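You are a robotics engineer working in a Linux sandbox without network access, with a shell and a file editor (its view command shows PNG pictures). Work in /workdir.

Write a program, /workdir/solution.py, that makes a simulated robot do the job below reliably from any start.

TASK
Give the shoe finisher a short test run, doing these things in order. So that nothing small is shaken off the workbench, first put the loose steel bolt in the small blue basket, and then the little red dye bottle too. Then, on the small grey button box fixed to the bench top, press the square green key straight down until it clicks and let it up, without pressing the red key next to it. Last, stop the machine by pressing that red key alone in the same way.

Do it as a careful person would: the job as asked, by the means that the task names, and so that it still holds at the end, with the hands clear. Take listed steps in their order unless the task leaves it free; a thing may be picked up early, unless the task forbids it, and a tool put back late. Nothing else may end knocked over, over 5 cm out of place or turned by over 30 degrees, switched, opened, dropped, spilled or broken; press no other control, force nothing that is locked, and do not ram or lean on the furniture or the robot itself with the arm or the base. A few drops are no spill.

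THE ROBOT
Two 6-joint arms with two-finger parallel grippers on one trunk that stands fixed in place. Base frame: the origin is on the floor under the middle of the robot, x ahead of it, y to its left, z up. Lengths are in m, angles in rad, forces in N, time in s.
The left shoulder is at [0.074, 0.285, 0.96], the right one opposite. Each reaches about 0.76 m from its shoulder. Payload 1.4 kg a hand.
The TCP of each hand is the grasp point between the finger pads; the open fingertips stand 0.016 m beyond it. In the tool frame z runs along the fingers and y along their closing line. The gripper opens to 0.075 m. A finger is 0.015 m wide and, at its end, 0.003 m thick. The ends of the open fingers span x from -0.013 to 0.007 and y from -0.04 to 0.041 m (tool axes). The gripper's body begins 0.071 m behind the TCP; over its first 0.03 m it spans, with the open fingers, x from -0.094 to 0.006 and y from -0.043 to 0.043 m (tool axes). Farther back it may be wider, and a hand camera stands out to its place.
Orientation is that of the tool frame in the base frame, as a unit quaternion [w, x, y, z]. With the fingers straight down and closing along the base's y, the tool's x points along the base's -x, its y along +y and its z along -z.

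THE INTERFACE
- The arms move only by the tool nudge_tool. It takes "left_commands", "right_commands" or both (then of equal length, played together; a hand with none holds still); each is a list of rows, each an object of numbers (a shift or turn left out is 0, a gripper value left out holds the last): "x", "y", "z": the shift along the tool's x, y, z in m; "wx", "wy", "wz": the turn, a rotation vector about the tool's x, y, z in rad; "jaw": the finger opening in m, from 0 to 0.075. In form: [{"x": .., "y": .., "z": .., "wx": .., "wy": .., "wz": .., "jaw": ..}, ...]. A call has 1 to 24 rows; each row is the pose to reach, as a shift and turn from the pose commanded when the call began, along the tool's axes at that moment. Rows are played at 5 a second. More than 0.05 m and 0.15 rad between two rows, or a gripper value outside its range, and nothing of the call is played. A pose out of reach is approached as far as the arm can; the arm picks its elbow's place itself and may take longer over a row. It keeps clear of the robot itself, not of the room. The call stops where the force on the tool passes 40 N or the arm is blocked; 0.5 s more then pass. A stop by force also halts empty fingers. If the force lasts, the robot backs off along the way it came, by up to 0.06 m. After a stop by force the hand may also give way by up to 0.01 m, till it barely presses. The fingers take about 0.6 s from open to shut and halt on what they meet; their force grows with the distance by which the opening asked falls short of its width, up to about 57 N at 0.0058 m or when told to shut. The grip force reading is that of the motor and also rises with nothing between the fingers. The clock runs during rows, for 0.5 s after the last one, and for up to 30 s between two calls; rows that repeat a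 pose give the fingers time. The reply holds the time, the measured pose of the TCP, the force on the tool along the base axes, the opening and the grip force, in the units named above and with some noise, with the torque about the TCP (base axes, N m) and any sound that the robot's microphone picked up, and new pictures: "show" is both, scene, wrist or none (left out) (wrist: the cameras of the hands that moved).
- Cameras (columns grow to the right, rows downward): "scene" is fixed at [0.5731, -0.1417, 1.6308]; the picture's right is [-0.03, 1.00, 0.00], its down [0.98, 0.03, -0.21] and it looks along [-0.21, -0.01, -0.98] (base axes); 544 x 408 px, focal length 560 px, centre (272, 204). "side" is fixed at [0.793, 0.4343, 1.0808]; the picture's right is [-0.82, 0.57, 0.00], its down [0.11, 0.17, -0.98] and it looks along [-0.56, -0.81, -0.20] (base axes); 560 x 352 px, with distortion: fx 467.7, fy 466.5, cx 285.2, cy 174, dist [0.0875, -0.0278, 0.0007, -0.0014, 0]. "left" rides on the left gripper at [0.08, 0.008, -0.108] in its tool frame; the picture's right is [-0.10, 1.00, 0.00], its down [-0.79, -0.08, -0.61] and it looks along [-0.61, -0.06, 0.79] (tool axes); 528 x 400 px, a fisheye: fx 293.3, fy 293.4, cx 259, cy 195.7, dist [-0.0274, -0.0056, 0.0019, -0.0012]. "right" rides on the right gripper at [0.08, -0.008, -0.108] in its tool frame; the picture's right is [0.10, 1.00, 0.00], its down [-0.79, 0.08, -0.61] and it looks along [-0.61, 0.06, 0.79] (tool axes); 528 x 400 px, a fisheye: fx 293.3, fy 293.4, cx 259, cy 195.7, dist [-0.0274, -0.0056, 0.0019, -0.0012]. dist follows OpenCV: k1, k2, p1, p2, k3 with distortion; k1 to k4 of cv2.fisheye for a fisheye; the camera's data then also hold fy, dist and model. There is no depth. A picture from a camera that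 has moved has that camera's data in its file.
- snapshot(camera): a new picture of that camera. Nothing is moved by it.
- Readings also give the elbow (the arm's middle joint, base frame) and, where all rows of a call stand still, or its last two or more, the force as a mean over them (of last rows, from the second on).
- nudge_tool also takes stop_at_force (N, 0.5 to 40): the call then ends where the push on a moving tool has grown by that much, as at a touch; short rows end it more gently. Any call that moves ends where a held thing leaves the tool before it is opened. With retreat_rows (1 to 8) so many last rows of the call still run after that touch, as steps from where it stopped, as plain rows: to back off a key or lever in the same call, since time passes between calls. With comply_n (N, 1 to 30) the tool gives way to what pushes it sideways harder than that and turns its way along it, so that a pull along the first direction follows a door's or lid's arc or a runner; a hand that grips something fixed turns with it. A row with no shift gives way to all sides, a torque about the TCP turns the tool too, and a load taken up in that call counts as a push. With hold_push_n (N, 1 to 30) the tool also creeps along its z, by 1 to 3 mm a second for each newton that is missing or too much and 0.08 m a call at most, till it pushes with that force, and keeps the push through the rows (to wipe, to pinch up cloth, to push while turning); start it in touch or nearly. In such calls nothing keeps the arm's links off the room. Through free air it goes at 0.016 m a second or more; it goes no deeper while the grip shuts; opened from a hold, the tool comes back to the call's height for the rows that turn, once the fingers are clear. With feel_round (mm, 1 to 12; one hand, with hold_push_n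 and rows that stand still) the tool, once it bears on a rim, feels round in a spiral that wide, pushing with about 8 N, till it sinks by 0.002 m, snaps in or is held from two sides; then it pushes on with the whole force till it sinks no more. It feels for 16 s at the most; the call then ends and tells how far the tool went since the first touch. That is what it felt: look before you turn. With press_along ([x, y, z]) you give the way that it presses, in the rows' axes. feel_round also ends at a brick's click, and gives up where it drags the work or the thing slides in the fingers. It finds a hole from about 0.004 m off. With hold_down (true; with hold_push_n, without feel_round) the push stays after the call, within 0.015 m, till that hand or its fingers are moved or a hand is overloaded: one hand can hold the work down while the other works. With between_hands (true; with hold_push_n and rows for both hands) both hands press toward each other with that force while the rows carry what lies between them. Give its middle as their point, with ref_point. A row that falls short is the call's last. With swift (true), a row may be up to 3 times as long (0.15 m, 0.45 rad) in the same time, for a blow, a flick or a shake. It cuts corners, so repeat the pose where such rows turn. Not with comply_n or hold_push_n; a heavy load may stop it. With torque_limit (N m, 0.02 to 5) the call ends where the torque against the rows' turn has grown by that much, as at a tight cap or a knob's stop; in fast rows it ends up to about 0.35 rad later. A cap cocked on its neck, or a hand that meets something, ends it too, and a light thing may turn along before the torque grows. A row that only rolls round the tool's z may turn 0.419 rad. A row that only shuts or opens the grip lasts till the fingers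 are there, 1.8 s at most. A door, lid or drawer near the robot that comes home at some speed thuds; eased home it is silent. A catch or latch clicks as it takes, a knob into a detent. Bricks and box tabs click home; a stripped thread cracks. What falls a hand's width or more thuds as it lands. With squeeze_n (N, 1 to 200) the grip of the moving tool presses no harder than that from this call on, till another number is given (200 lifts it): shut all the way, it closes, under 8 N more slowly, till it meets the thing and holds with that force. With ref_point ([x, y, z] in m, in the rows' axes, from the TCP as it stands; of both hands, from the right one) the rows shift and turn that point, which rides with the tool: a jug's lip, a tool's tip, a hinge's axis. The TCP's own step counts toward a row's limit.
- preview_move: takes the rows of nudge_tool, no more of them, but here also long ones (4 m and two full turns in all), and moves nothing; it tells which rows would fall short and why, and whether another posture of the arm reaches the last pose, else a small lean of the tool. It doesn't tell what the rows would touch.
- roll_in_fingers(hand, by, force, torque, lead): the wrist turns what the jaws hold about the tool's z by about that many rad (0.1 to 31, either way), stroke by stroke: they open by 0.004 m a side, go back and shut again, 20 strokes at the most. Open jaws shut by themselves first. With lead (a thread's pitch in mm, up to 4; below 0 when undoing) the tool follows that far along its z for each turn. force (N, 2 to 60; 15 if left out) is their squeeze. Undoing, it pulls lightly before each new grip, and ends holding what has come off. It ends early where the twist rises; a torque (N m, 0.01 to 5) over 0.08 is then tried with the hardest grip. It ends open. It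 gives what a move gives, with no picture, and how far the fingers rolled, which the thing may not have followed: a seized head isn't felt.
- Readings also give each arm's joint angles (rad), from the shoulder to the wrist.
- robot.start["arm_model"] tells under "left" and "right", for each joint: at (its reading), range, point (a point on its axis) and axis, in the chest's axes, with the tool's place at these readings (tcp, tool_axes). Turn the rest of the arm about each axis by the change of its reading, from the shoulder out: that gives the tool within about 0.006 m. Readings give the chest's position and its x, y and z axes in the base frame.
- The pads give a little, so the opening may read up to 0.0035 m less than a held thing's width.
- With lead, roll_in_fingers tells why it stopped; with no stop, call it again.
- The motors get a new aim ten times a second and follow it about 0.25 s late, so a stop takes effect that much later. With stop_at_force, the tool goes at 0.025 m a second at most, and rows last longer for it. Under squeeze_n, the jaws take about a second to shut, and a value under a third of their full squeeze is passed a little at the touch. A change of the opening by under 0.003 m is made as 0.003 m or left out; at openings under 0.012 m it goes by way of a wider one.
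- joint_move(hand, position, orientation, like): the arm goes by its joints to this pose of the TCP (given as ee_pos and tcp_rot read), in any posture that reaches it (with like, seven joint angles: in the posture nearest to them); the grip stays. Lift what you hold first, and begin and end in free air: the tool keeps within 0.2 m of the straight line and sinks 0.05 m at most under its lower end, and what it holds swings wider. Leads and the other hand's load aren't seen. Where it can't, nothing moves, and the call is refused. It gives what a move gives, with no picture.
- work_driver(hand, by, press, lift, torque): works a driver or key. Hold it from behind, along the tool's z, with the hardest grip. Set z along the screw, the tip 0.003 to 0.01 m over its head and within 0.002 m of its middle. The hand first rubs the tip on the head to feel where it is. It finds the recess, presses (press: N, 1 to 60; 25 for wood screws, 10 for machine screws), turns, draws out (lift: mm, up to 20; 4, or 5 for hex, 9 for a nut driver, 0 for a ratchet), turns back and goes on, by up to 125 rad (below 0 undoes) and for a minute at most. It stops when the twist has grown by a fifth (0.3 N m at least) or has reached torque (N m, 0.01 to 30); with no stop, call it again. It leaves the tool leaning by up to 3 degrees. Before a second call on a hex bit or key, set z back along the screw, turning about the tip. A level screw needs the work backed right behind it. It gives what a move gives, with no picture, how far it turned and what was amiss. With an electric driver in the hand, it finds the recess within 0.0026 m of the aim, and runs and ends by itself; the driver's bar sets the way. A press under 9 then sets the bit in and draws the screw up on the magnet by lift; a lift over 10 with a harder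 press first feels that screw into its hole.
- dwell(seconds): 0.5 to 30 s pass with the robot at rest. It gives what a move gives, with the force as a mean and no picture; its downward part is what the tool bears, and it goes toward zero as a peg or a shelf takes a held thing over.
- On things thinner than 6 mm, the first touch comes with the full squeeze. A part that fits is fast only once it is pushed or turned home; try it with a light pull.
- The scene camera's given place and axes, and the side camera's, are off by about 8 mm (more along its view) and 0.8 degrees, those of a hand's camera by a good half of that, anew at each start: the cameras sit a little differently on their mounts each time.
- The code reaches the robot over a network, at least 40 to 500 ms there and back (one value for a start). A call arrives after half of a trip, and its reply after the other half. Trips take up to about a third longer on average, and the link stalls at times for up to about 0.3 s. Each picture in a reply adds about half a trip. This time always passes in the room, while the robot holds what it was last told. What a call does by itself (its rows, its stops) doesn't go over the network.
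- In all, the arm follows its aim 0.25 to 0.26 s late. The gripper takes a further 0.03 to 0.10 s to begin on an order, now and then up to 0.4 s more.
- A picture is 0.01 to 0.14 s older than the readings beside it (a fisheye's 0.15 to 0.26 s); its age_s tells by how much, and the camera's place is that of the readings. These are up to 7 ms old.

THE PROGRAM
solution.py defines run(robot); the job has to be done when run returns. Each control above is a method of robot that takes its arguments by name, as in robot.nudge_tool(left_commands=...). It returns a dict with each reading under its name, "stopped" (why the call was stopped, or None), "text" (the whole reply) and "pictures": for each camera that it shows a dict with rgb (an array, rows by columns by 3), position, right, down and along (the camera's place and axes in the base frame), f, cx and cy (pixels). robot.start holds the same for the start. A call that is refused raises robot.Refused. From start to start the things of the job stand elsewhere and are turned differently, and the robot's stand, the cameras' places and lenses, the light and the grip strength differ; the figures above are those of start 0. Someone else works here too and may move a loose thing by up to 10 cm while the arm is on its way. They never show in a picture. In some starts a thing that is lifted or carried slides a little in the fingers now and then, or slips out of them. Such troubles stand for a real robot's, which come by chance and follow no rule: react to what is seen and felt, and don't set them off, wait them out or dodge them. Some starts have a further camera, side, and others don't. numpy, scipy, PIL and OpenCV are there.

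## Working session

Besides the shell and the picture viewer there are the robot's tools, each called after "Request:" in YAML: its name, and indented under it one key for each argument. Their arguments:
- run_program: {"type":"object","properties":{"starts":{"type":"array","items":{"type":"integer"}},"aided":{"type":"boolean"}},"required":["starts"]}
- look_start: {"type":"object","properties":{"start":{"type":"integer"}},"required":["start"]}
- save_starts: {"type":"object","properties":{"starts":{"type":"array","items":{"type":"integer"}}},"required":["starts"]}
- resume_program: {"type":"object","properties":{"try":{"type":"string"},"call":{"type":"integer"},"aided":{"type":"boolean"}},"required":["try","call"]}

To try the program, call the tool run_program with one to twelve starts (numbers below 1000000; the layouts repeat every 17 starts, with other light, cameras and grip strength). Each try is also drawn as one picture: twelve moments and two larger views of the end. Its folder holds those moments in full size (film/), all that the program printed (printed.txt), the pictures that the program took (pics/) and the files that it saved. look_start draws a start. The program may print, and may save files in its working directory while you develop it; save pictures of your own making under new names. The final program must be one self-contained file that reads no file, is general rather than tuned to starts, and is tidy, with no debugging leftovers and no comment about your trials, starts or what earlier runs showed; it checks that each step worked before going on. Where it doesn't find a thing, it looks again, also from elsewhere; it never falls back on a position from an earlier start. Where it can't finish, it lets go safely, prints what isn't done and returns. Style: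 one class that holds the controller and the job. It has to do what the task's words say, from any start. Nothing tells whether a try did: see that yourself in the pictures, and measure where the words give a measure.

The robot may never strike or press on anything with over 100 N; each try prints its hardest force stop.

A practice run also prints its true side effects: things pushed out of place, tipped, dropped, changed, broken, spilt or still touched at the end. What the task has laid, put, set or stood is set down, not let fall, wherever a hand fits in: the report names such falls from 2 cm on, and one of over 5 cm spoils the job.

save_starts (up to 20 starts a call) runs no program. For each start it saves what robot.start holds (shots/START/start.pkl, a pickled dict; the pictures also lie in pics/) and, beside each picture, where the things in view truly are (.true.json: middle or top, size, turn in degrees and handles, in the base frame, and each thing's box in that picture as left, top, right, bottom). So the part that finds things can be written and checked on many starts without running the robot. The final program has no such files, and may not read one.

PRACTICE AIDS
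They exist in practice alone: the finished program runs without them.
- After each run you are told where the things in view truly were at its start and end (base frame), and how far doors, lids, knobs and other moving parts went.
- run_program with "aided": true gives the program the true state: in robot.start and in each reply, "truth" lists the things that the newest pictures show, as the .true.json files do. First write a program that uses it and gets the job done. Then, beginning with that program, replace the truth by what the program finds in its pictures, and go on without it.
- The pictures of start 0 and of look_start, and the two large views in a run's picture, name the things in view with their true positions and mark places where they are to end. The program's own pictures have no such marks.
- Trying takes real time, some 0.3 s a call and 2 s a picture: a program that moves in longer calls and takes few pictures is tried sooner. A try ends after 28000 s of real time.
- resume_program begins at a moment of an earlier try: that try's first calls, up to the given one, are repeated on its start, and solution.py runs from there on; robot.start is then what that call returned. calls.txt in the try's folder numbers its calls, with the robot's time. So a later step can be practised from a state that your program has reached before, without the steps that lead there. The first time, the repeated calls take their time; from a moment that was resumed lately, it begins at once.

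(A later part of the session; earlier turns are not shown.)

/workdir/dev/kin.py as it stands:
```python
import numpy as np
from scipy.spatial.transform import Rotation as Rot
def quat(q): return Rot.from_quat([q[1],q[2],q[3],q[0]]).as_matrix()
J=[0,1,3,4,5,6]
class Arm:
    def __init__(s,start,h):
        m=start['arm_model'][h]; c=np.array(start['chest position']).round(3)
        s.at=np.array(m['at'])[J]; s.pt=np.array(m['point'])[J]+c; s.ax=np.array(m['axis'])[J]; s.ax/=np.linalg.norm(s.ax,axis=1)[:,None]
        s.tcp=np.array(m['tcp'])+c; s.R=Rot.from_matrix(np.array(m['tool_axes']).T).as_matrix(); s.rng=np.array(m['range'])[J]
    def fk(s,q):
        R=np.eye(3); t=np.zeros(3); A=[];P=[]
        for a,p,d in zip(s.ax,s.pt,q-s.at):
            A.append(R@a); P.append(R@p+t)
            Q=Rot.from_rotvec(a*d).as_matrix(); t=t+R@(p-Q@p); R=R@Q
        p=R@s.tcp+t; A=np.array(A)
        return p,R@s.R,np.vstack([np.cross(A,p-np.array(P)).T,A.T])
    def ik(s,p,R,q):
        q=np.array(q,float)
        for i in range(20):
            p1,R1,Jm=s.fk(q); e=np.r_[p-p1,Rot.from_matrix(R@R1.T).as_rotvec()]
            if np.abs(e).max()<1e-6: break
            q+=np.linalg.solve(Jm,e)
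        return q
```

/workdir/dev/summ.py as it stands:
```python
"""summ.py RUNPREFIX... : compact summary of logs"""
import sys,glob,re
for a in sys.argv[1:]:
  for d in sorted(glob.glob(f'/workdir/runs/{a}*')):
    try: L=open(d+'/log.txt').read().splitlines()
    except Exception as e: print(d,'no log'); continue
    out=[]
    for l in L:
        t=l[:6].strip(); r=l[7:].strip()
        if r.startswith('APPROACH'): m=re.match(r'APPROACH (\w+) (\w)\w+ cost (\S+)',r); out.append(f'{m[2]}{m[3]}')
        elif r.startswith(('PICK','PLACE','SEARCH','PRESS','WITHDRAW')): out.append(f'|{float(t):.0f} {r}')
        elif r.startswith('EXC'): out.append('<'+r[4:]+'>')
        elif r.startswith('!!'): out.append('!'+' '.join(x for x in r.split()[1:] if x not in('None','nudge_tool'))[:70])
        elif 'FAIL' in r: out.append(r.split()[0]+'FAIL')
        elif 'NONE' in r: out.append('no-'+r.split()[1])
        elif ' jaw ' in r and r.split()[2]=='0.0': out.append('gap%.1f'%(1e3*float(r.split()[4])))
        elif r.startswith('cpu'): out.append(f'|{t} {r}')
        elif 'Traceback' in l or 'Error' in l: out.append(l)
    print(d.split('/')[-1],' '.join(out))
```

Request:
run_program:
  starts: [10,11,12,13,14,15,16]
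  aided: true

```text
start 10: the program ran to its end; ended at 165 s after 94 calls; force stops 0; side effects: none; picture: runs/008_start10/film.png
truly, at the start (base frame, m): bolt middle [0.418, 0.082, 0.746], turned -23.0 degrees; small basket middle [0.352, -0.122, 0.777], turned 130.0 degrees; small dye bottle middle [0.47, 0.124, 0.776], turned 90.0 degrees; green bench button middle [0.559, -0.043, 0.793], slid to -0.0 (shut 0.0, open 0.005); red bench button middle [0.559, -0.097, 0.793], slid to -0.0 (shut 0.0, open 0.005); bottle cap middle [0.47, 0.124, 0.808], turned 90.0 degrees; red isolator switch middle [0.595, -0.199, 0.84], turned to 90.0 degrees (shut 0.0, open 90.0); polish tin lid middle [0.595, 0.39, 0.756], turned -90.0 degrees; top narrow drawer middle [0.401, -0.095, 0.601], slid to 0.0 (shut 0.0, open 0.27); horsehair shoe brush middle [0.588, 0.578, 0.76], turned -180.0 degrees; scouring sponge middle [0.605, 0.495, 0.756]; polish tin middle [0.595, 0.39, 0.749], turned -90.0 degrees
truly, at the end (base frame, m): bolt middle [0.376, -0.109, 0.75], turned -62.0 degrees; small basket middle [0.347, -0.117, 0.777], turned 129.0 degrees; small dye bottle middle [0.33, -0.122, 0.78], turned 6.0 degrees; green bench button middle [0.559, -0.043, 0.793], slid to -0.0 (shut 0.0, open 0.005); red bench button middle [0.559, -0.097, 0.793], slid to -0.0 (shut 0.0, open 0.005); bottle cap middle [0.33, -0.122, 0.812], turned 6.0 degrees; polish tin lid middle [0.595, 0.39, 0.756], turned -90.0 degrees; polish tin middle [0.595, 0.39, 0.749], turned -90.0 degrees; red isolator switch middle [0.595, -0.199, 0.84], turned to 90.0 degrees (shut 0.0, open 90.0); scouring sponge middle [0.605, 0.495, 0.756]; horsehair shoe brush middle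 [0.588, 0.578, 0.76], turned -180.0 degrees
truly, parts that move: green bench button slides from 0 (shut) to 5 (open) mm: -0 at the start, -0 to 4.9 on the way, -0 at the end; red bench button slides from 0 (shut) to 5 (open) mm: -0 at the start, -0 to 3.6 on the way, -0 at the end; red isolator switch turns from 0 (shut) to 90 (open) degrees: 90 at the start, 90 to 90 on the way, 90 at the end; top narrow drawer slides from 0 (shut) to 270 (open) mm: 0 at the start, 0 to 0 on the way, 0 at the end; sole heel turns from 0 (shut) to 50 (open) degrees: 0 at the start, 0 to 0 on the way, 0 at the end; sole waist turns from 0 (shut) to 50 (open) degrees: -0 at the start, -0 to -0 on the way, -0 at the end; sole ball turns from 0 (shut) to 50 (open) degrees: 0 at the start, 0 to 0 on the way, 0 at the end; second narrow drawer slides from 0 (shut) to 270 (open) mm: 0 at the start, 0 to 0 on the way, 0 at the end

start 11: the program ran to its end; ended at 156 s after 90 calls; force stops 0; side effects: none; picture: runs/008_start11/film.png
truly, at the start (base frame, m): bolt middle [0.347, 0.268, 0.746], turned -93.0 degrees; small basket middle [0.33, -0.117, 0.777], turned -119.0 degrees; small dye bottle middle [0.47, 0.188, 0.776], turned 90.0 degrees; green bench button middle [0.559, -0.093, 0.793], slid to -0.0 (shut 0.0, open 0.005); red bench button middle [0.559, -0.147, 0.793], slid to -0.0 (shut 0.0, open 0.005); bottle cap middle [0.47, 0.188, 0.808], turned 90.0 degrees; red isolator switch middle [0.595, -0.249, 0.84], turned to 90.0 degrees (shut 0.0, open 90.0); top narrow drawer middle [0.401, -0.145, 0.601], slid to 0.0 (shut 0.0, open 0.27); polish tin lid middle [0.595, 0.34, 0.756], turned -90.0 degrees; sanding block middle [0.64, 0.12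, 0.755], turned 95.0 degrees
truly, at the end (base frame, m): bolt middle [0.303, -0.11, 0.75], turned -133.0 degrees; small basket middle [0.328, -0.122, 0.777], turned -121.0 degrees; small dye bottle middle [0.348, -0.122, 0.78], turned 15.0 degrees; green bench button middle [0.559, -0.093, 0.793], slid to -0.0 (shut 0.0, open 0.005); red bench button middle [0.559, -0.147, 0.793], slid to -0.0 (shut 0.0, open 0.005); bottle cap middle [0.348, -0.122, 0.812], turned 15.0 degrees; red isolator switch middle [0.595, -0.249, 0.84], turned to 90.0 degrees (shut 0.0, open 90.0); polish tin lid middle [0.595, 0.34, 0.756], turned -90.0 degrees; polish tin middle [0.595, 0.34, 0.749], turned -90.0 degrees; horsehair shoe brush middle [0.588, 0.528, 0.76], turned -180.0 degrees; scouring sponge middle [0.605, 0.445, 0.756]
truly, parts that move: green bench button slides from 0 (shut) to 5 (open) mm: -0 at the start, -0 to 4.7 on the way, -0 at the end; red bench button slides from 0 (shut) to 5 (open) mm: -0 at the start, -0 to 4.6 on the way, -0 at the end; red isolator switch turns from 0 (shut) to 90 (open) degrees: 90 at the start, 90 to 90 on the way, 90 at the end; top narrow drawer slides from 0 (shut) to 270 (open) mm: 0 at the start, 0 to 0 on the way, 0 at the end; sole ball turns from 0 (shut) to 50 (open) degrees: 0 at the start, 0 to 0 on the way, 0 at the end; sole toe turns from 0 (shut) to 50 (open) degrees: -0 at the start, -0 to -0 on the way, -0 at the end; brush drawer slides from 0 (shut) to 270 (open) mm: 0 at the start, 0 to 0 on the way, 0 at the end; second narrow drawer slides from 0 (shut) to 270 (open) mm: 0 at the start, 0 to 0 on the way, 0 at the end

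start 12: the program ran to its end; ended at 149 s after 89 calls; force stops 0; side effects: none; picture: runs/008_start12/film.png
truly, at the start (base frame, m): bolt middle [0.418, 0.22, 0.746], turned -8.0 degrees; small basket middle [0.408, 0.044, 0.777], turned -19.0 degrees; small dye bottle middle [0.47, 0.185, 0.776], turned 90.0 degrees; green bench button middle [0.559, -0.043, 0.793], slid to -0.0 (shut 0.0, open 0.005); red bench button middle [0.559, -0.097, 0.793], slid to -0.0 (shut 0.0, open 0.005); bottle cap middle [0.47, 0.185, 0.808], turned 90.0 degrees; red isolator switch middle [0.595, -0.199, 0.84], turned to 90.0 degrees (shut 0.0, open 90.0); top narrow drawer middle [0.401, -0.095, 0.601], slid to 0.0 (shut 0.0, open 0.27); sanding block middle [0.64, 0.17, 0.755], turned 95.0 degrees
truly, at the end (base frame, m): bolt middle [0.413, 0.067, 0.75], turned 161.0 degrees; small basket middle [0.408, 0.044, 0.777], turned -19.0 degrees; small dye bottle middle [0.389, 0.031, 0.78], turned -20.0 degrees; green bench button middle [0.559, -0.043, 0.793], slid to -0.0 (shut 0.0, open 0.005); red bench button middle [0.559, -0.097, 0.793], slid to -0.0 (shut 0.0, open 0.005); polish tin lid middle [0.595, 0.39, 0.756], turned -90.0 degrees; polish tin middle [0.595, 0.39, 0.749], turned -90.0 degrees; red isolator switch middle [0.595, -0.199, 0.84], turned to 90.0 degrees (shut 0.0, open 90.0); scouring sponge middle [0.605, 0.495, 0.756]
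truly, parts that move: green bench button slides from 0 (shut) to 5 (open) mm: -0 at the start, -0 to 2.9 on the way, -0 at the end; red bench button slides from 0 (shut) to 5 (open) mm: -0 at the start, -0 to 3.1 on the way, -0 at the end; red isolator switch turns from 0 (shut) to 90 (open) degrees: 90 at the start, 90 to 90 on the way, 90 at the end; top narrow drawer slides from 0 (shut) to 270 (open) mm: 0 at the start, 0 to 0 on the way, 0 at the end; sole waist turns from 0 (shut) to 50 (open) degrees: -0 at the start, -0 to -0 on the way, -0 at the end; sole ball turns from 0 (shut) to 50 (open) degrees: 0 at the start, 0 to 0 on the way, 0 at the end; sole heel turns from 0 (shut) to 50 (open) degrees: 0 at the start, 0 to 0 on the way, 0 at the end; sole toe turns from 0 (shut) to 50 (open) degrees: -0 at the start, -0 to -0 on the way, -0 at the end

start 13: the program ran to its end; ended at 149 s after 94 calls; force stops 0; side effects: none; picture: runs/008_start13/film.png
truly, at the start (base frame, m): bolt middle [0.318, 0.186, 0.746], turned 172.0 degrees; small basket middle [0.438, 0.074, 0.777], turned 36.0 degrees; small dye bottle middle [0.385, 0.35, 0.776], turned 135.0 degrees; green bench button middle [0.496, 0.365, 0.793], slid to -0.0 (shut 0.0, open 0.005); red bench button middle [0.535, 0.327, 0.793], slid to -0.0 (shut 0.0, open 0.005); bottle cap middle [0.385, 0.35, 0.808], turned 135.0 degrees; sanding block middle [0.403, 0.573, 0.755], turned 140.0 degrees; scouring sponge middle [0.513, 0.491, 0.756]; polish tin lid middle [0.216, 0.697, 0.756], turned -45.0 degrees; polish tin middle [0.216, 0.697, 0.749], turned -45.0 degrees; red isolator switch middle [0.632, 0.28, 0.84], turned to 90.0 degrees (shut 0.0, open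 90.0); sole heel middle [0.527, 0.618, 0.742], turned to 0.0 degrees (shut 0.0, open 50.0); sole waist middle [0.494, 0.652, 0.742], turned to -0.0 degrees (shut 0.0, open 50.0); gum sole middle [0.454, 0.694, 0.742], turned 132.0 degrees
truly, at the end (base frame, m): bolt middle [0.423, 0.092, 0.75], turned 31.0 degrees; small basket middle [0.433, 0.071, 0.777], turned 35.0 degrees; small dye bottle middle [0.431, 0.05, 0.78], turned -176.0 degrees; green bench button middle [0.496, 0.365, 0.793], slid to -0.0 (shut 0.0, open 0.005); red bench button middle [0.535, 0.327, 0.793], slid to -0.0 (shut 0.0, open 0.005); sanding block middle [0.403, 0.573, 0.755], turned 140.0 degrees; scouring sponge middle [0.513, 0.491, 0.756]; polish tin lid middle [0.216, 0.697, 0.756], turned -45.0 degrees; polish tin middle [0.216, 0.697, 0.749], turned -45.0 degrees; sole waist middle [0.494, 0.652, 0.742], turned to -0.0 degrees (shut 0.0, open 50.0); sole heel middle [0.527, 0.618, 0.742], turned to 0.0 degrees (shut 0.0, open 50.0); red isolator switch middle [0.632, 0.28, 0.84], turned to 90.0 degrees (shut 0.0, open 90.0); gum sole middle [0.454, 0.694, 0.742], turned 132.0 degrees; bottle cap middle [0.431, 0.05, 0.812], turned -176.0 degrees
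truly, parts that move: green bench button slides from 0 (shut) to 5 (open) mm: -0 at the start, -0 to 3.5 on the way, -0 at the end; red bench button slides from 0 (shut) to 5 (open) mm: -0 at the start, -0 to 3.2 on the way, -0 at the end; red isolator switch turns from 0 (shut) to 90 (open) degrees: 90 at the start, 90 to 90 on the way, 90 at the end; sole heel turns from 0 (shut) to 50 (open) degrees: 0 at the start, 0 to 0 on the way, 0 at the end; sole waist turns from 0 (shut) to 50 (open) degrees: -0 at the start, -0 to -0 on the way, -0 at the end; sole ball turns from 0 (shut) to 50 (open) degrees: 0 at the start, 0 to 0 on the way, 0 at the end; top narrow drawer slides from 0 (shut) to 270 (open) mm: 0 at the start, 0 to 0 on the way, 0 at the end; second narrow drawer slides from 0 (shut) to 270 (open) mm: 0 at the start, 0 to 0 on the way, 0 at the end

start 14: the program ran to its end; ended at 233 s after 138 calls; force stops 0; side effects: none; picture: runs/008_start14/film.png
truly, at the start (base frame, m): bolt middle [0.392, 0.237, 0.746], turned -15.0 degrees; small basket middle [0.506, 0.011, 0.777], turned -34.0 degrees; small dye bottle middle [0.57, 0.314, 0.776], turned 90.0 degrees; green bench button middle [0.659, 0.007, 0.793], slid to -0.0 (shut 0.0, open 0.005); red bench button middle [0.659, -0.047, 0.793], slid to -0.0 (shut 0.0, open 0.005); bottle cap middle [0.57, 0.314, 0.808], turned 90.0 degrees
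truly, at the end (base frame, m): bolt middle [0.5, -0.01, 0.75], turned -26.0 degrees; small basket middle [0.502, 0.015, 0.777], turned -30.0 degrees; small dye bottle middle [0.522, 0.035, 0.78], turned 3.0 degrees; green bench button middle [0.659, 0.007, 0.793], slid to -0.0 (shut 0.0, open 0.005); red bench button middle [0.659, -0.047, 0.793], slid to -0.0 (shut 0.0, open 0.005)
truly, parts that move: green bench button slides from 0 (shut) to 5 (open) mm: -0 at the start, -0 to 4.4 on the way, -0 at the end; red bench button slides from 0 (shut) to 5 (open) mm: -0 at the start, -0 to 3.8 on the way, -0 at the end; red isolator switch turns from 0 (shut) to 90 (open) degrees: 90 at the start, 90 to 90 on the way, 90 at the end; top narrow drawer slides from 0 (shut) to 270 (open) mm: 0 at the start, 0 to 0 on the way, 0 at the end; second narrow drawer slides from 0 (shut) to 270 (open) mm: 0 at the start, 0 to 0 on the way, 0 at the end; sole heel turns from 0 (shut) to 50 (open) degrees: 0 at the start, 0 to 0 on the way, 0 at the end; sole waist turns from 0 (shut) to 50 (open) degrees: -0 at the start, -0 to -0 on the way, -0 at the end; sole ball turns from 0 (shut) to 50 (open) degrees: 0 at the start, 0 to 0 on the way, 0 at the end

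start 15: the program ran to its end; ended at 148 s after 101 calls; force stops 0; side effects: none; picture: runs/008_start15/film.png
truly, at the start (base frame, m): bolt middle [0.469, -0.061, 0.746], turned -18.0 degrees; small basket middle [0.533, -0.111, 0.777], turned -1.0 degrees; small dye bottle middle [0.485, 0.03, 0.776], turned 90.0 degrees; green bench button middle [0.609, -0.093, 0.793], slid to -0.0 (shut 0.0, open 0.005); red bench button middle [0.609, -0.147, 0.793], slid to -0.0 (shut 0.0, open 0.005); bottle cap middle [0.485, 0.03, 0.808], turned 90.0 degrees; red isolator switch middle [0.645, -0.249, 0.84], turned to 90.0 degrees (shut 0.0, open 90.0)
truly, at the end (base frame, m): bolt middle [0.541, -0.085, 0.75], turned -179.0 degrees; small basket middle [0.535, -0.112, 0.777], turned -1.0 degrees; small dye bottle middle [0.535, -0.136, 0.78], turned 61.0 degrees; green bench button middle [0.609, -0.093, 0.793], slid to -0.0 (shut 0.0, open 0.005); red bench button middle [0.609, -0.147, 0.793], slid to -0.0 (shut 0.0, open 0.005); bottle cap middle [0.535, -0.136, 0.812], turned 61.0 degrees
truly, parts that move: green bench button slides from 0 (shut) to 5 (open) mm: -0 at the start, -0 to 3.7 on the way, -0 at the end; red bench button slides from 0 (shut) to 5 (open) mm: -0 at the start, -0 to 4.2 on the way, -0 at the end; red isolator switch turns from 0 (shut) to 90 (open) degrees: 90 at the start, 90 to 90 on the way, 90 at the end; top narrow drawer slides from 0 (shut) to 270 (open) mm: 0 at the start, 0 to 0 on the way, 0 at the end; sole heel turns from 0 (shut) to 50 (open) degrees: 0 at the start, 0 to 0 on the way, 0 at the end; sole waist turns from 0 (shut) to 50 (open) degrees: -0 at the start, -0 to -0 on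 the way, -0 at the end; second narrow drawer slides from 0 (shut) to 270 (open) mm: 0 at the start, 0 to 0 on the way, 0 at the end

start 16: the program ran to its end; ended at 175 s after 87 calls; force stops 0; side effects: none; picture: runs/008_start16/film.png
truly, at the start (base frame, m): bolt middle [0.328, 0.044, 0.746], turned 142.0 degrees; small basket middle [0.457, -0.112, 0.777], turned 141.0 degrees; small dye bottle middle [0.513, 0.08, 0.776], turned 90.0 degrees; green bench button middle [0.559, -0.043, 0.793], slid to -0.0 (shut 0.0, open 0.005); red bench button middle [0.559, -0.097, 0.793], slid to -0.0 (shut 0.0, open 0.005); bottle cap middle [0.513, 0.08, 0.808], turned 90.0 degrees; red isolator switch middle [0.595, -0.199, 0.84], turned to 90.0 degrees (shut 0.0, open 90.0); top narrow drawer middle [0.401, -0.095, 0.601], slid to 0.0 (shut 0.0, open 0.27); sanding block middle [0.64, 0.17, 0.755], turned 95.0 degrees
truly, at the end (base frame, m): bolt middle [0.477, -0.084, 0.75], turned -130.0 degrees; small basket middle [0.457, -0.11, 0.777], turned 141.0 degrees; small dye bottle middle [0.459, -0.112, 0.78], turned 14.0 degrees; green bench button middle [0.559, -0.043, 0.793], slid to -0.0 (shut 0.0, open 0.005); red bench button middle [0.559, -0.097, 0.793], slid to -0.0 (shut 0.0, open 0.005); bottle cap middle [0.459, -0.112, 0.812], turned 14.0 degrees
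truly, parts that move: green bench button slides from 0 (shut) to 5 (open) mm: -0 at the start, -0 to 2.8 on the way, -0 at the end; red bench button slides from 0 (shut) to 5 (open) mm: -0 at the start, -0 to 3.2 on the way, -0 at the end; red isolator switch turns from 0 (shut) to 90 (open) degrees: 90 at the start, 90 to 90 on the way, 90 at the end; top narrow drawer slides from 0 (shut) to 270 (open) mm: 0 at the start, 0 to 0 on the way, 0 at the end; sole heel turns from 0 (shut) to 50 (open) degrees: 0 at the start, 0 to 0 on the way, 0 at the end; sole waist turns from 0 (shut) to 50 (open) degrees: -0 at the start, -0 to -0 on the way, -0 at the end; sole ball turns from 0 (shut) to 50 (open) degrees: 0 at the start, 0 to 0 on the way, 0 at the end; sole heel turns from 0 (shut) to 50 (open) degrees: 0 at the start, 0 to 0 on the way, 0 at the end
```

```bash
cd /workdir && mkdir -p ckpt && cp -r src ckpt/src_v1; python dev/summ.py 008; sed -n '/PRESS/,$p' runs/008_start14/log.txt | cut -c1-150
```

```text
008_start10 |16 PICK bolt l0.0 gap6.7 |40 PLACE left l1.7 |67 PICK bottle l0.1 gap25.2 |87 PLACE left l0.4 |116 PRESS_KEY green !75 click |143 PRESS_KEY red !89 click |161 WITHDRAW |165.1 cpu 12
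008_start11 |17 PICK bolt l0.0 gap6.6 |40 PLACE left l1.6 |65 PICK bottle l0.1 gap24.6 |84 PLACE left l2.5 |110 PRESS_KEY green !70 click |131 PRESS_KEY red !84 click |152 WITHDRAW |155.9 cpu 13
008_start12 |16 PICK bolt l0.1 gap6.7 |40 PLACE left l1.4 |69 PICK bottle l0.0 gap25.3 |86 PLACE left l1.1 |112 PRESS_KEY green !71 click |130 PRESS_KEY red !83 click |145 WITHDRAW |148.5 cpu 12
008_start13 |13 PICK bolt l0.0 gap6.8 |35 PLACE left l1.3 |62 PICK bottle l0.0 gap25.4 |80 PLACE left l0.8 |104 PRESS_KEY green !76 click |129 PRESS_KEY red !88 click |145 WITHDRAW |149.2 cpu 13
008_start14 |17 PICK bolt l0.0 gap6.9 |49 PLACE left l2.4 |74 PICK bottle l0.3 gap25.3 |94 PLACE left l0.2 |127 PRESS_KEY green !82 click |151 PRESS_KEY red #98FAIL #100FAIL #102FAIL #104FAIL #106FAIL #108FAIL #110FAIL #112FAIL #124FAIL #129FAIL #131FAIL !132 click #133FAIL |229 WITHDRAW |233.3 cpu 17
008_start15 |17 PICK bolt r1.1 gap6.5 |33 PLACE right r1.4 |64 PICK bottle r0.2 gap25.3 |84 PLACE right r0.1 |106 PRESS_KEY green #80FAIL #82FAIL !83 click #84FAIL |129 PRESS_KEY red #93FAIL #95FAIL !96 click #97FAIL |144 WITHDRAW |147.9 cpu 13
008_start16 |19 PICK bolt l0.0 gap6.7 |48 PLACE left l4.4 |78 PICK bottle l0.5 gap25.2 |98 PLACE left l1.4 |128 PRESS_KEY green !70 click |153 PRESS_KEY red !82 click |171 WITHDRAW |175.0 cpu 11
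 126.8 PRESS_KEY green
 132.6   #74 move l [641.1  33.6 165. ] err [0.9 0.  6.2] 0.6d  gap 0.0
 132.6   #75 look l cc 0.78  d [ 0.1 -2.9 -2.1] tip 152.9
 135.4   #76 move l [665.1   7.9  87.2] err [-2.2  0.3 -0. ] 0.8d  gap 0.0
 135.4   #77 look l cc 0.59  d [ 0.7  1.4 -0. ] tip 70.9
 137.8   #78 move l [665.1   7.9  67.2] err [ 2.5 -1.9  4.1] 0.8d push 0 F [-2.4, 2.1, 1.9] dq [ 1.1 -0.3  8.3  5.6 -0.3 -2.2] gap 0.0
 137.8   #79 look l cc 0.47  d [ -0.4 -15.3   2.8] tip 57.8
 140.7   #80 move l [665.1   7.9  67.2] err [  3.8 -11.6   4.9] 2.8d push 3 F [5.1, -4.2, 1.8] dq [ 11.2  11.7  31.8  44.5 -20.8  -9.6] gap 0.0
 140.7   #81 look l cc 0.46  d [-1.3 -2.   1.5] tip 57.6
 143.3    !! 82 nudge_tool None click
 143.3   #82 move l [665.1   7.9  67.2] err [  2.2 -12.9   2.1] 2.8d push 6 F [3.7, -4.5, 5.5] dq [ 15.2  37.7  27.2  78.1 -22.7  -5.6] gap 0.0
 143.3   #83 look l cc 0.47  d [ 0.1 -1.4  1.5] tip 54.9
 145.8   #84 move l [665.1   7.9  73.2] err [ 2.7 -9.9  5.5] 2.0d push 0 F [-0.4, -0.1, -1.4] dq [11.2 -6.7 16.  20.  -6.  -2.5] gap 0.0
 147.4   #85 move l [665.1   7.9  87.2] err [-2.4 -2.6 -9.7] 0.8d  gap 0.0
 148.9   #86 move l [662.8   5.3  91. ] err [ 2.6 -0.8  4.4] 0.5d  gap 0.0
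 150.9   #87 move l [640.5  29.6 165. ] err [ 2.9 -0.1  5.1] 1.2d  gap 0.0
 150.9 PRESS_KEY red
 156.1   #88 move l [249.8 420.2 244.8] err [-1.2 -0.8 -1.5] 0.1d  gap 0.0
 160.2   #89 move r [636.8 -75.9 165. ] err [-1.7 -0.5  1. ] 0.4d  gap 0.0
 160.2   #90 look r cc 0.82  d [-2.5 -0.6  3.7] tip 153.7
 163.2   #91 move r [665.2 -56.4  87. ] err [-0.3  0.7  0.7] 0.6d  gap 0.0
 163.2   #92 look r cc 0.49  d [ -0.2 -11.7  -0.6] tip 71.1
 165.4   #93 move r [665.2 -56.4  87. ] err [ 2.   2.2 -0.2] 0.3d  gap 0.0
 165.4   #94 look r cc 0.50  d [ 0.2 -1.5  0.2] tip 71.0
 167.7   #95 move r [665.2 -56.4  67. ] err [0.2 1.3 2.8] 0.4d push 0 F [-0.8, -0.4, 1.5] dq [-1.2  5.3 -2.8  3.6  2.2 -0.3] gap 0.0
 167.7   #96 look r cc 0.46  d [0.2 0.1 0.3] tip 54.2
 170.1   #97 move r [665.2 -56.4  67. ] err [ 1.2  2.2 -3.1] 0.6d push 3 F [-3.2, -1.3, 3.4] dq [-1.2 16.3 10.1 33.   8.1 -4.7] gap 0.0
 170.1   #98 look r cc 0.43 FAIL d [0. 0. 0.] tip 48.0
 172.6   #99 move r [665.2 -56.4  67. ] err [ 1.2  1.9 -2.9] 0.5d push 6 F [-3.7, -0.6, 3.8] dq [-1.3 38.5 29.8 37.  10.6 -4. ] gap 0.0
 172.6   #100 look r cc 0.42 FAIL d [0. 0. 0.] tip 48.2
 175.0   #101 move r [665.2 -56.4  67. ] err [ 1.1  1.2 -4.9] 0.4d push 9 F [-1.8, -0.5, 7.8] dq [-0.2 59.2 42.9 50.1 16.3 -2.7] gap 0.0
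 175.0   #102 look r cc 0.42 FAIL d [0. 0. 0.] tip 46.2
 177.8   #103 move r [665.2 -56.4  67. ] err [ 0.4  1.6 -6.2] 0.6d push 13 F [-3.0, -0.9, 11.6] dq [-0.8 93.5 49.7 76.6 22.8 -5.5] gap 0.0
 177.8   #104 look r cc 0.42 FAIL d [0. 0. 0.] tip 44.9
 180.6   #105 move r [665.2 -56.4  67. ] err [-0.3  1.7 -7.5] 0.6d push 17 F [-3.4, -1.1, 16.4] dq [ -0.9 126.2  60.8  98.2  30.7  -5.9] gap 0.0
 180.6   #106 look r cc 0.43 FAIL d [0. 0. 0.] tip 43.6
 183.5   #107 move r [665.2 -56.4  67. ] err [-1.1  1.9 -9.2] 0.8d push 22 F [-8.8, -4.0, 22.1] dq [ -1.1 167.   74.2 126.3  40.5  -5.8] gap 0.0
 183.5   #108 look r cc 0.42 FAIL d [0. 0. 0.] tip 41.9
 186.5   #109 move r [665.2 -56.4  67. ] err [ -4.9   0.5 -19.4] 1.1d push 28 F [-8.3, -4.1, 28.4] dq [  0.1 202.3  95.6 148.   54.7  -6.8] gap 0.0
 186.5   #110 look r cc 0.00 FAIL d [0. 0. 0.] tip 31.5
 189.5   #111 move r [665.2 -56.4  67. ] err [ -7.1   2.4 -22.3] 1.7d push 34 F [-11.5, -4.8, 35.2] dq [ -1.5 247.8 116.8 176.5  71.2 -13.3] gap 0.0
 189.5   #112 look r cc 0.00 FAIL d [0. 0. 0.] tip 28.6
 194.9   #113 move r [665.2 -56.4  73. ] err [-0.8  1.8 -4.7] 0.4d push 0 F [-0.5, -0.2, -1.8] dq [ -1.8 -10.    2.1   5.2   3.3  -6.1] gap 0.0
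 196.7   #114 move r [665.2 -56.4  87. ] err [ 0.2  1.1 -4.6] 0.5d  gap 0.0
 198.2   #115 move r [665.4 -55.4  91. ] err [-0.5 -0.3 -1. ] 0.3d  gap 0.0
 200.2   #116 move r [638.6 -74.  165. ] err [0.1 0.7 2.7] 0.6d  gap 0.0
 202.7   #117 move r [632.7 -68.4 165. ] err [-1.9 -1.   1. ] 0.9d  gap 0.0
 202.7   #118 look r cc 0.82  d [ 0.5 13.2 -1. ] tip 148.9
 205.6   #119 move r [664.4 -55.   87. ] err [2.2 1.9 6.5] 0.8d  gap 0.0
 205.6   #120 look r cc 0.48  d [-0.5 -9.  -1.4] tip 76.3
 207.7   #121 move r [664.4 -55.   87. ] err [ 1.6 -2.9  1.7] 0.4d  gap 0.0
 207.7   #122 look r cc 0.46  d [-0.1  5.7  2.6] tip 75.2
 209.7   #123 move r [664.4 -55.   87. ] err [-3.3 -1.  -7.2] 1.0d  gap 0.0
 209.7   #124 look r cc 0.43 FAIL d [0. 0. 0.] tip 63.7
 212.0   #125 move r [664.4 -55.   87. ] err [ 2.  -0.2  2.7] 0.4d  gap 0.0
 212.0   #126 look r cc 0.46  d [ 0.5 -7.4 -2.9] tip 70.9
 214.0   #127 move r [664.4 -55.   87. ] err [-0.1  1.3  3.1] 0.7d  gap 0.0
 216.2   #128 move r [664.4 -55.   67. ] err [ 0.2 -0.8  0.8] 0.2d push 0 F [-5.9, -2.7, 1.7] dq [ 1.2  2.  -0.9 -0.8 -0.7 -1.5] gap 0.0
 216.2   #129 look r cc 0.39 FAIL d [0. 0. 0.] tip 51.8
 218.8   #130 move r [664.4 -55.   67. ] err [-0.1  1.4 -2.4] 0.1d push 3 F [-7.8, -3.7, 3.1] dq [-2.4 15.  22.5  9.3 -2.3  0. ] gap 0.0
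 218.8   #131 look r cc 0.40 FAIL d [0. 0. 0.] tip 48.5
 221.1    !! 132 nudge_tool None click
 221.1   #132 move r [664.4 -55.   67. ] err [ 0.1  0.3 -4. ] 0.1d push 6 F [0.6, -0.3, 4.0] dq [-1.2 39.2 28.1 29.9 -5.3  0.5] gap 0.0
 221.1   #133 look r cc 0.40 FAIL d [0. 0. 0.] tip 46.9
 223.8   #134 move r [664.4 -55.   73. ] err [ 0.4 -0.5 -3.1] 0.4d push 0 F [-6.3, -2.9, -0.2] dq [  0.5 -11.9  14.2  -8.7  -2.1  -2.1] gap 0.0
 225.6   #135 move r [664.4 -55.   87. ] err [-0.2 -0.9 -4.3] 0.5d  gap 0.0
 227.2   #136 move r [664.2 -55.8  91. ] err [0.  1.6 0.2] 0.1d  gap 0.0
 229.1   #137 move r [634.5 -68.3 165. ] err [ 1.1 -0.6  3.4] 0.4d  gap 0.0
 229.1 WITHDRAW
 233.3   #138 move r [ 249.8 -419.8  244.8] err [-0.1  2.1  2.8] 0.8d  gap 0.0
 233.3 cpu 17
```

View /workdir/runs/008_start14/film.png

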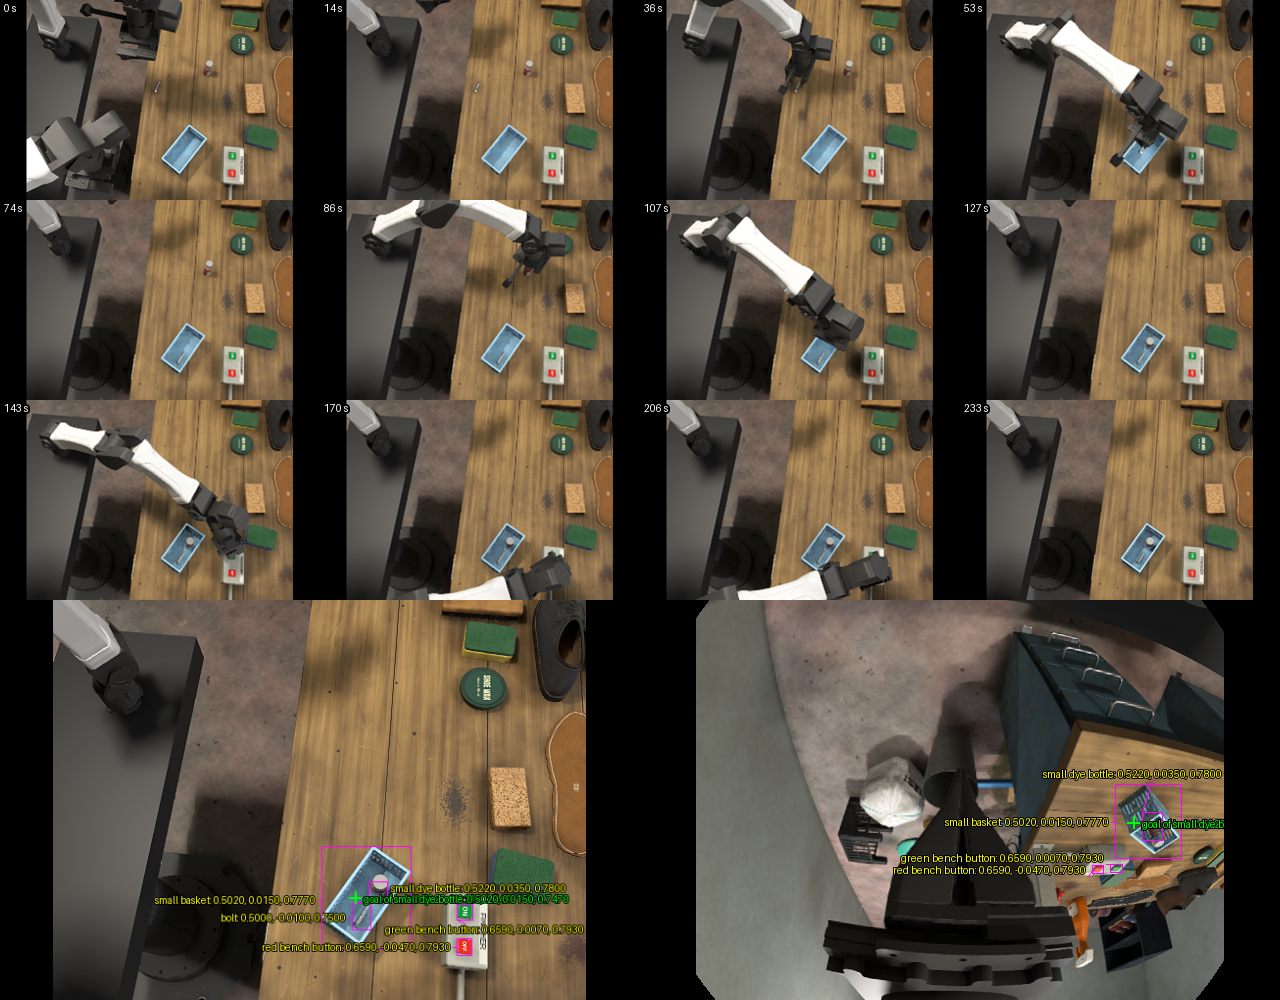

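```bash
cd /workdir && python dev/show.py 008_start14 0.62 4 75 77 79 83 90 92 94 96 100 108 112 133
```

```text
(no output)
```

View /workdir/view/m.png

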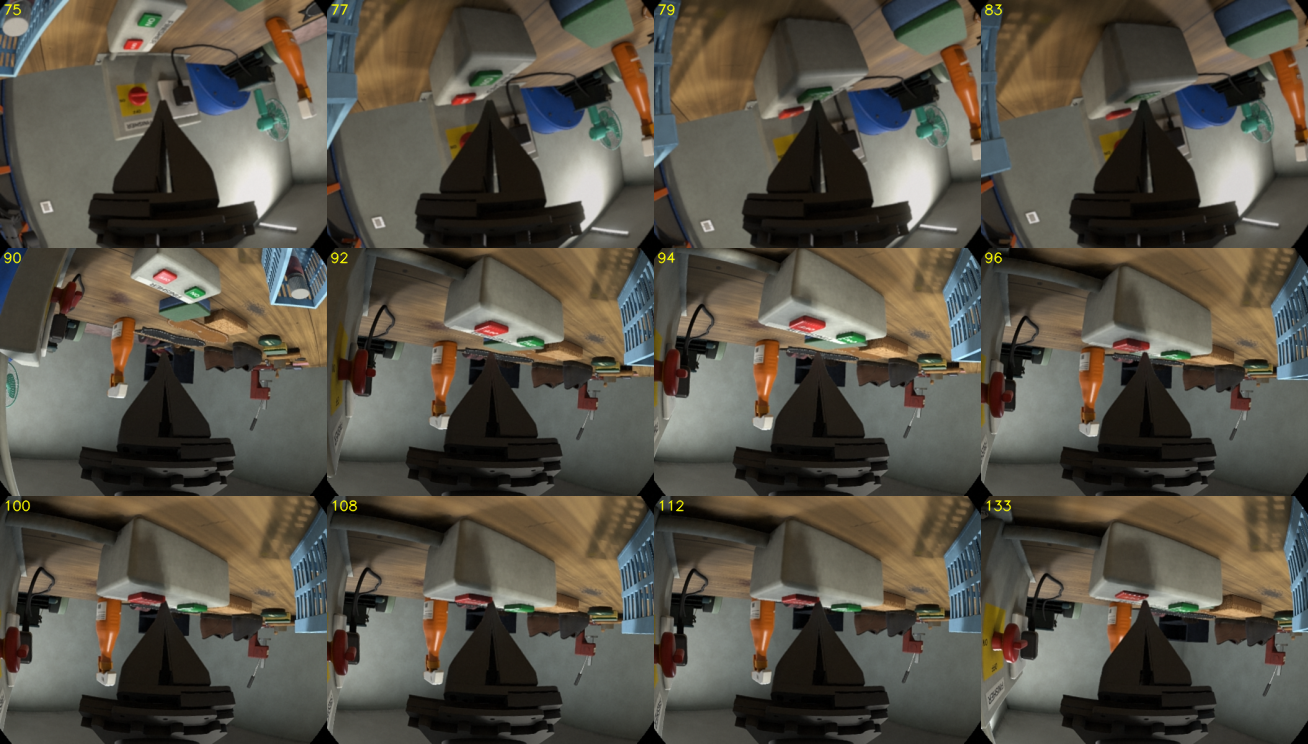

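Request:
save_starts:
  starts: [20,21,22,23,24,25,26,27,28,29,30,31,32,33,34,35,36,37,38,39]

```text
shots/20: start.pkl, pics/000_scene.true.json, pics/000_right.true.json, pics/000_left.true.json, pics/000_side.true.json
shots/21: start.pkl, pics/000_scene.true.json, pics/000_right.true.json, pics/000_left.true.json, pics/000_side.true.json
shots/22: start.pkl, pics/000_scene.true.json, pics/000_right.true.json, pics/000_left.true.json, pics/000_side.true.json
shots/23: start.pkl, pics/000_scene.true.json, pics/000_right.true.json, pics/000_left.true.json, pics/000_side.true.json
shots/24: start.pkl, pics/000_scene.true.json, pics/000_right.true.json, pics/000_left.true.json, pics/000_side.true.json
shots/25: start.pkl, pics/000_scene.true.json, pics/000_right.true.json, pics/000_left.true.json, pics/000_side.true.json
shots/26: start.pkl, pics/000_scene.true.json, pics/000_right.true.json, pics/000_left.true.json, pics/000_side.true.json
shots/27: start.pkl, pics/000_scene.true.json, pics/000_right.true.json, pics/000_left.true.json, pics/000_side.true.json
shots/28: start.pkl, pics/000_scene.true.json, pics/000_right.true.json, pics/000_left.true.json, pics/000_side.true.json
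shots/29: start.pkl, pics/000_scene.true.json, pics/000_right.true.json, pics/000_left.true.json, pics/000_side.true.json
shots/30: start.pkl, pics/000_scene.true.json, pics/000_right.true.json, pics/000_left.true.json, pics/000_side.true.json
shots/31: start.pkl, pics/000_scene.true.json, pics/000_right.true.json, pics/000_left.true.json, pics/000_side.true.json
shots/32: start.pkl, pics/000_scene.true.json, pics/000_right.true.json, pics/000_left.true.json, pics/000_side.true.json
shots/33: start.pkl, pics/000_scene.true.json, pics/000_right.true.json, pics/000_left.true.json, pics/000_side.true.json
shots/34: start.pkl, pics/000_scene.true.json, pics/000_right.true.json, pics/000_left.true.json, pics/000_side.true.json
shots/35: start.pkl, pics/000_scene.true.json, pics/000_right.true.json, pics/000_left.true.json, pics/000_side.true.json
shots/36: start.pkl, pics/000_scene.true.json, pics/000_right.true.json, pics/000_left.true.json, pics/000_side.true.json
shots/37: start.pkl, pics/000_scene.true.json, pics/000_right.true.json, pics/000_left.true.json, pics/000_side.true.json
shots/38: start.pkl, pics/000_scene.true.json, pics/000_right.true.json, pics/000_left.true.json, pics/000_side.true.json
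shots/39: start.pkl, pics/000_scene.true.json, pics/000_right.true.json, pics/000_left.true.json, pics/000_side.true.json
```

Request:
save_starts:
  starts: [40,41,42,43,44,45,46,47,48,49,50,51,52,53,54,55,56,57,58,59]

```text
shots/40: start.pkl, pics/000_scene.true.json, pics/000_right.true.json, pics/000_left.true.json, pics/000_side.true.json
shots/41: start.pkl, pics/000_scene.true.json, pics/000_right.true.json, pics/000_left.true.json, pics/000_side.true.json
shots/42: start.pkl, pics/000_scene.true.json, pics/000_right.true.json, pics/000_left.true.json, pics/000_side.true.json
shots/43: start.pkl, pics/000_scene.true.json, pics/000_right.true.json, pics/000_left.true.json, pics/000_side.true.json
shots/44: start.pkl, pics/000_scene.true.json, pics/000_right.true.json, pics/000_left.true.json, pics/000_side.true.json
shots/45: start.pkl, pics/000_scene.true.json, pics/000_right.true.json, pics/000_left.true.json, pics/000_side.true.json
shots/46: start.pkl, pics/000_scene.true.json, pics/000_right.true.json, pics/000_left.true.json, pics/000_side.true.json
shots/47: start.pkl, pics/000_scene.true.json, pics/000_right.true.json, pics/000_left.true.json, pics/000_side.true.json
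shots/48: start.pkl, pics/000_scene.true.json, pics/000_right.true.json, pics/000_left.true.json, pics/000_side.true.json
shots/49: start.pkl, pics/000_scene.true.json, pics/000_right.true.json, pics/000_left.true.json, pics/000_side.true.json
shots/50: start.pkl, pics/000_scene.true.json, pics/000_right.true.json, pics/000_left.true.json, pics/000_side.true.json
shots/51: start.pkl, pics/000_scene.true.json, pics/000_right.true.json, pics/000_left.true.json, pics/000_side.true.json
shots/52: start.pkl, pics/000_scene.true.json, pics/000_right.true.json, pics/000_left.true.json, pics/000_side.true.json
shots/53: start.pkl, pics/000_scene.true.json, pics/000_right.true.json, pics/000_left.true.json, pics/000_side.true.json
shots/54: start.pkl, pics/000_scene.true.json, pics/000_right.true.json, pics/000_left.true.json, pics/000_side.true.json
shots/55: start.pkl, pics/000_scene.true.json, pics/000_right.true.json, pics/000_left.true.json, pics/000_side.true.json
shots/56: start.pkl, pics/000_scene.true.json, pics/000_right.true.json, pics/000_left.true.json, pics/000_side.true.json
shots/57: start.pkl, pics/000_scene.true.json, pics/000_right.true.json, pics/000_left.true.json, pics/000_side.true.json
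shots/58: start.pkl, pics/000_scene.true.json, pics/000_right.true.json, pics/000_left.true.json, pics/000_side.true.json
shots/59: start.pkl, pics/000_scene.true.json, pics/000_right.true.json, pics/000_left.true.json, pics/000_side.true.json
```

```bash
cd /workdir && cat dev/tsee.py; cat dev/mont.py; ls shots/20 shots/20/pics; head -c 900 shots/20/pics/*scene.true.json
```

```text
import os,pickle,sys,time,json,glob; sys.path.insert(0,'/workdir/dev')
from core import *
from kin import quat
np.set_printoptions(linewidth=200,suppress=True,precision=0)
def truth(s):
    return {t['name']:t for f in glob.glob(f'/workdir/shots/{s}/pics/*.true.json') for t in json.load(open(f))['things']}
NM={'bolt':'bolt','bottle':'small dye bottle','basket':'small basket'}
def blank():
    J=FinisherTestRun.__new__(FinisherTestRun); J.things={}; J.random=np.random.default_rng(0); J.bench=.74; J.keys=None; J.rejected=[]; return J
if __name__=='__main__':
  for s in map(int,sys.argv[1:]) if len(sys.argv)>1 else range(20):
    r=pickle.load(open(f'/workdir/shots/{s}/start.pkl','rb')); T=truth(s); J=blank()
    v=J.make_view(r['pictures']['scene']); k=J.key_pixels(v); o=f'{s:2d} '; t0=time.time()
    g,rd=[J.at_height(v,u,.7935) for u in k]; J.bench=v.p[2]-(v.p[2]-.7935)*.054/np.linalg.norm(g-rd)-.0535
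    g,rd=[J.at_height(v,u,J.bench+.0535) for u in k]; off=(g-T['green bench button']['centre'])[:2]; J.keys={'green':g,'red':rd}
    J.make_map(v); views=[v]; o+=f'{J.bench:.3f}'
    for h in HANDS if not os.environ.get('S') else ():
        w=J.make_view(r['pictures'][h]); p0=w.p.copy(); ok=J.register(w,np.array(r[h+'_ee_pos']),np.repeat([.015,.06],3))
        o+=f' {getattr(w,"likeness",0):.2f}{"" if ok else "!"} {1e3*(w.p-p0)[2]:3.0f}'
        if ok: views.append(w)
    for n in ('basket','bolt','bottle'):
        f=J.find(n,views); t=T[NM[n]]; o+=f' | {n} {f.score:.2f} {1e3*((f.p-t["centre"])[:2]-off)} '+(f'{np.degrees(wrap(2*(f.yaw-np.radians(t["yaw"]+90)))/2 if n=="basket" else wrap(f.yaw-np.radians(t["yaw"]+90))):.0f}' if n!='bottle' else str(f.upright)[0])
        if n!='basket':
            J.rejected=[f.p+[a,b,0] for a in (-.025,0,.025) for b in (-.025,0,.025)]; f2=J.find(n,views); J.rejected=[]; o+=f' (2nd {f2.score:.2f})'
    print(o,'%.1fs'%(time.time()-t0))
import sys,glob,numpy as np,cv2
def montage(ims,path,cols=3,scale=1.0,labels=None):
    ims=[cv2.resize(i,None,fx=scale,fy=scale,interpolation=cv2.INTER_AREA if scale<1 else cv2.INTER_CUBIC) if scale!=1 else i.copy() for i in ims]
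    ims=[np.dstack([i]*3) if i.ndim==2 else i for i in ims]
    h=max(i.shape[0] for i in ims); w=max(i.shape[1] for i in ims); rows=-(-len(ims)//cols)
    M=np.zeros((rows*h,cols*w,3),np.uint8)
    for k,i in enumerate(ims):
        y,x=k//cols*h,k%cols*w; M[y:y+i.shape[0],x:x+i.shape[1]]=i
        if labels: cv2.putText(M,str(labels[k]),(x+3,y+14),0,.45,(255,255,0),1,cv2.LINE_AA)
    cv2.imwrite(path,M[...,::-1])
if __name__=='__main__':
    d,cols,scale=sys.argv[1],int(sys.argv[2]),float(sys.argv[3]); fs=[]
    for n in sys.argv[4:]: fs+=sorted(glob.glob(f'{d}/pics/{n}*.png'))
    montage([cv2.imread(f)[...,::-1] for f in fs],'/workdir/view/m.png',cols,scale,[f.split('/')[-1][:-4] for f in fs])
shots/20:
pics
start.pkl

shots/20/pics:
000_left.json
000_left.png
000_left.true.json
000_right.json
000_right.png
000_right.true.json
000_scene.json
000_scene.png
000_scene.true.json
000_side.json
000_side.png
000_side.true.json
{"time_s": 0.0, "things": [{"name": "bolt", "centre": [0.488, -0.12, 0.746], "size": [0.014, 0.046, 0.014], "yaw": -44.0, "tilt": 4, "foot_top_z": [0.737, 0.754], "box": [283, 295, 312, 304]}, {"name": "small basket", "centre": [0.379, -0.093, 0.777], "size": [0.072, 0.14, 0.075], "yaw": 98.0, "tilt": 0, "foot_top_z": [0.74, 0.815], "box": [214, 198, 307, 286]}, {"name": "small dye bottle", "centre": [0.52, 0.056, 0.776], "size": [0.026, 0.026, 0.073], "yaw": 90.0, "tilt": 0, "foot_top_z": [0.74, 0.813], "box": [373, 219, 388, 237]}, {"name": "green bench button", "centre": [0.609, 0.007, 0.793], "moves": "slides", "axis": [0.0, 0.0, -1.0], "now": -0.0, "shut_open": [0.0, 0.005], "box": [402, 279, 421, 298]}, {"name": "red bench button", "centre": [0.609, -0.047, 0.793], "moves": "slides", "axis": [0.0, 0.0, -1.0], "now": -0.0, "shut_open": [0.0, 0.005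], "box": [380, 306, 399, 326]}, {"n
```

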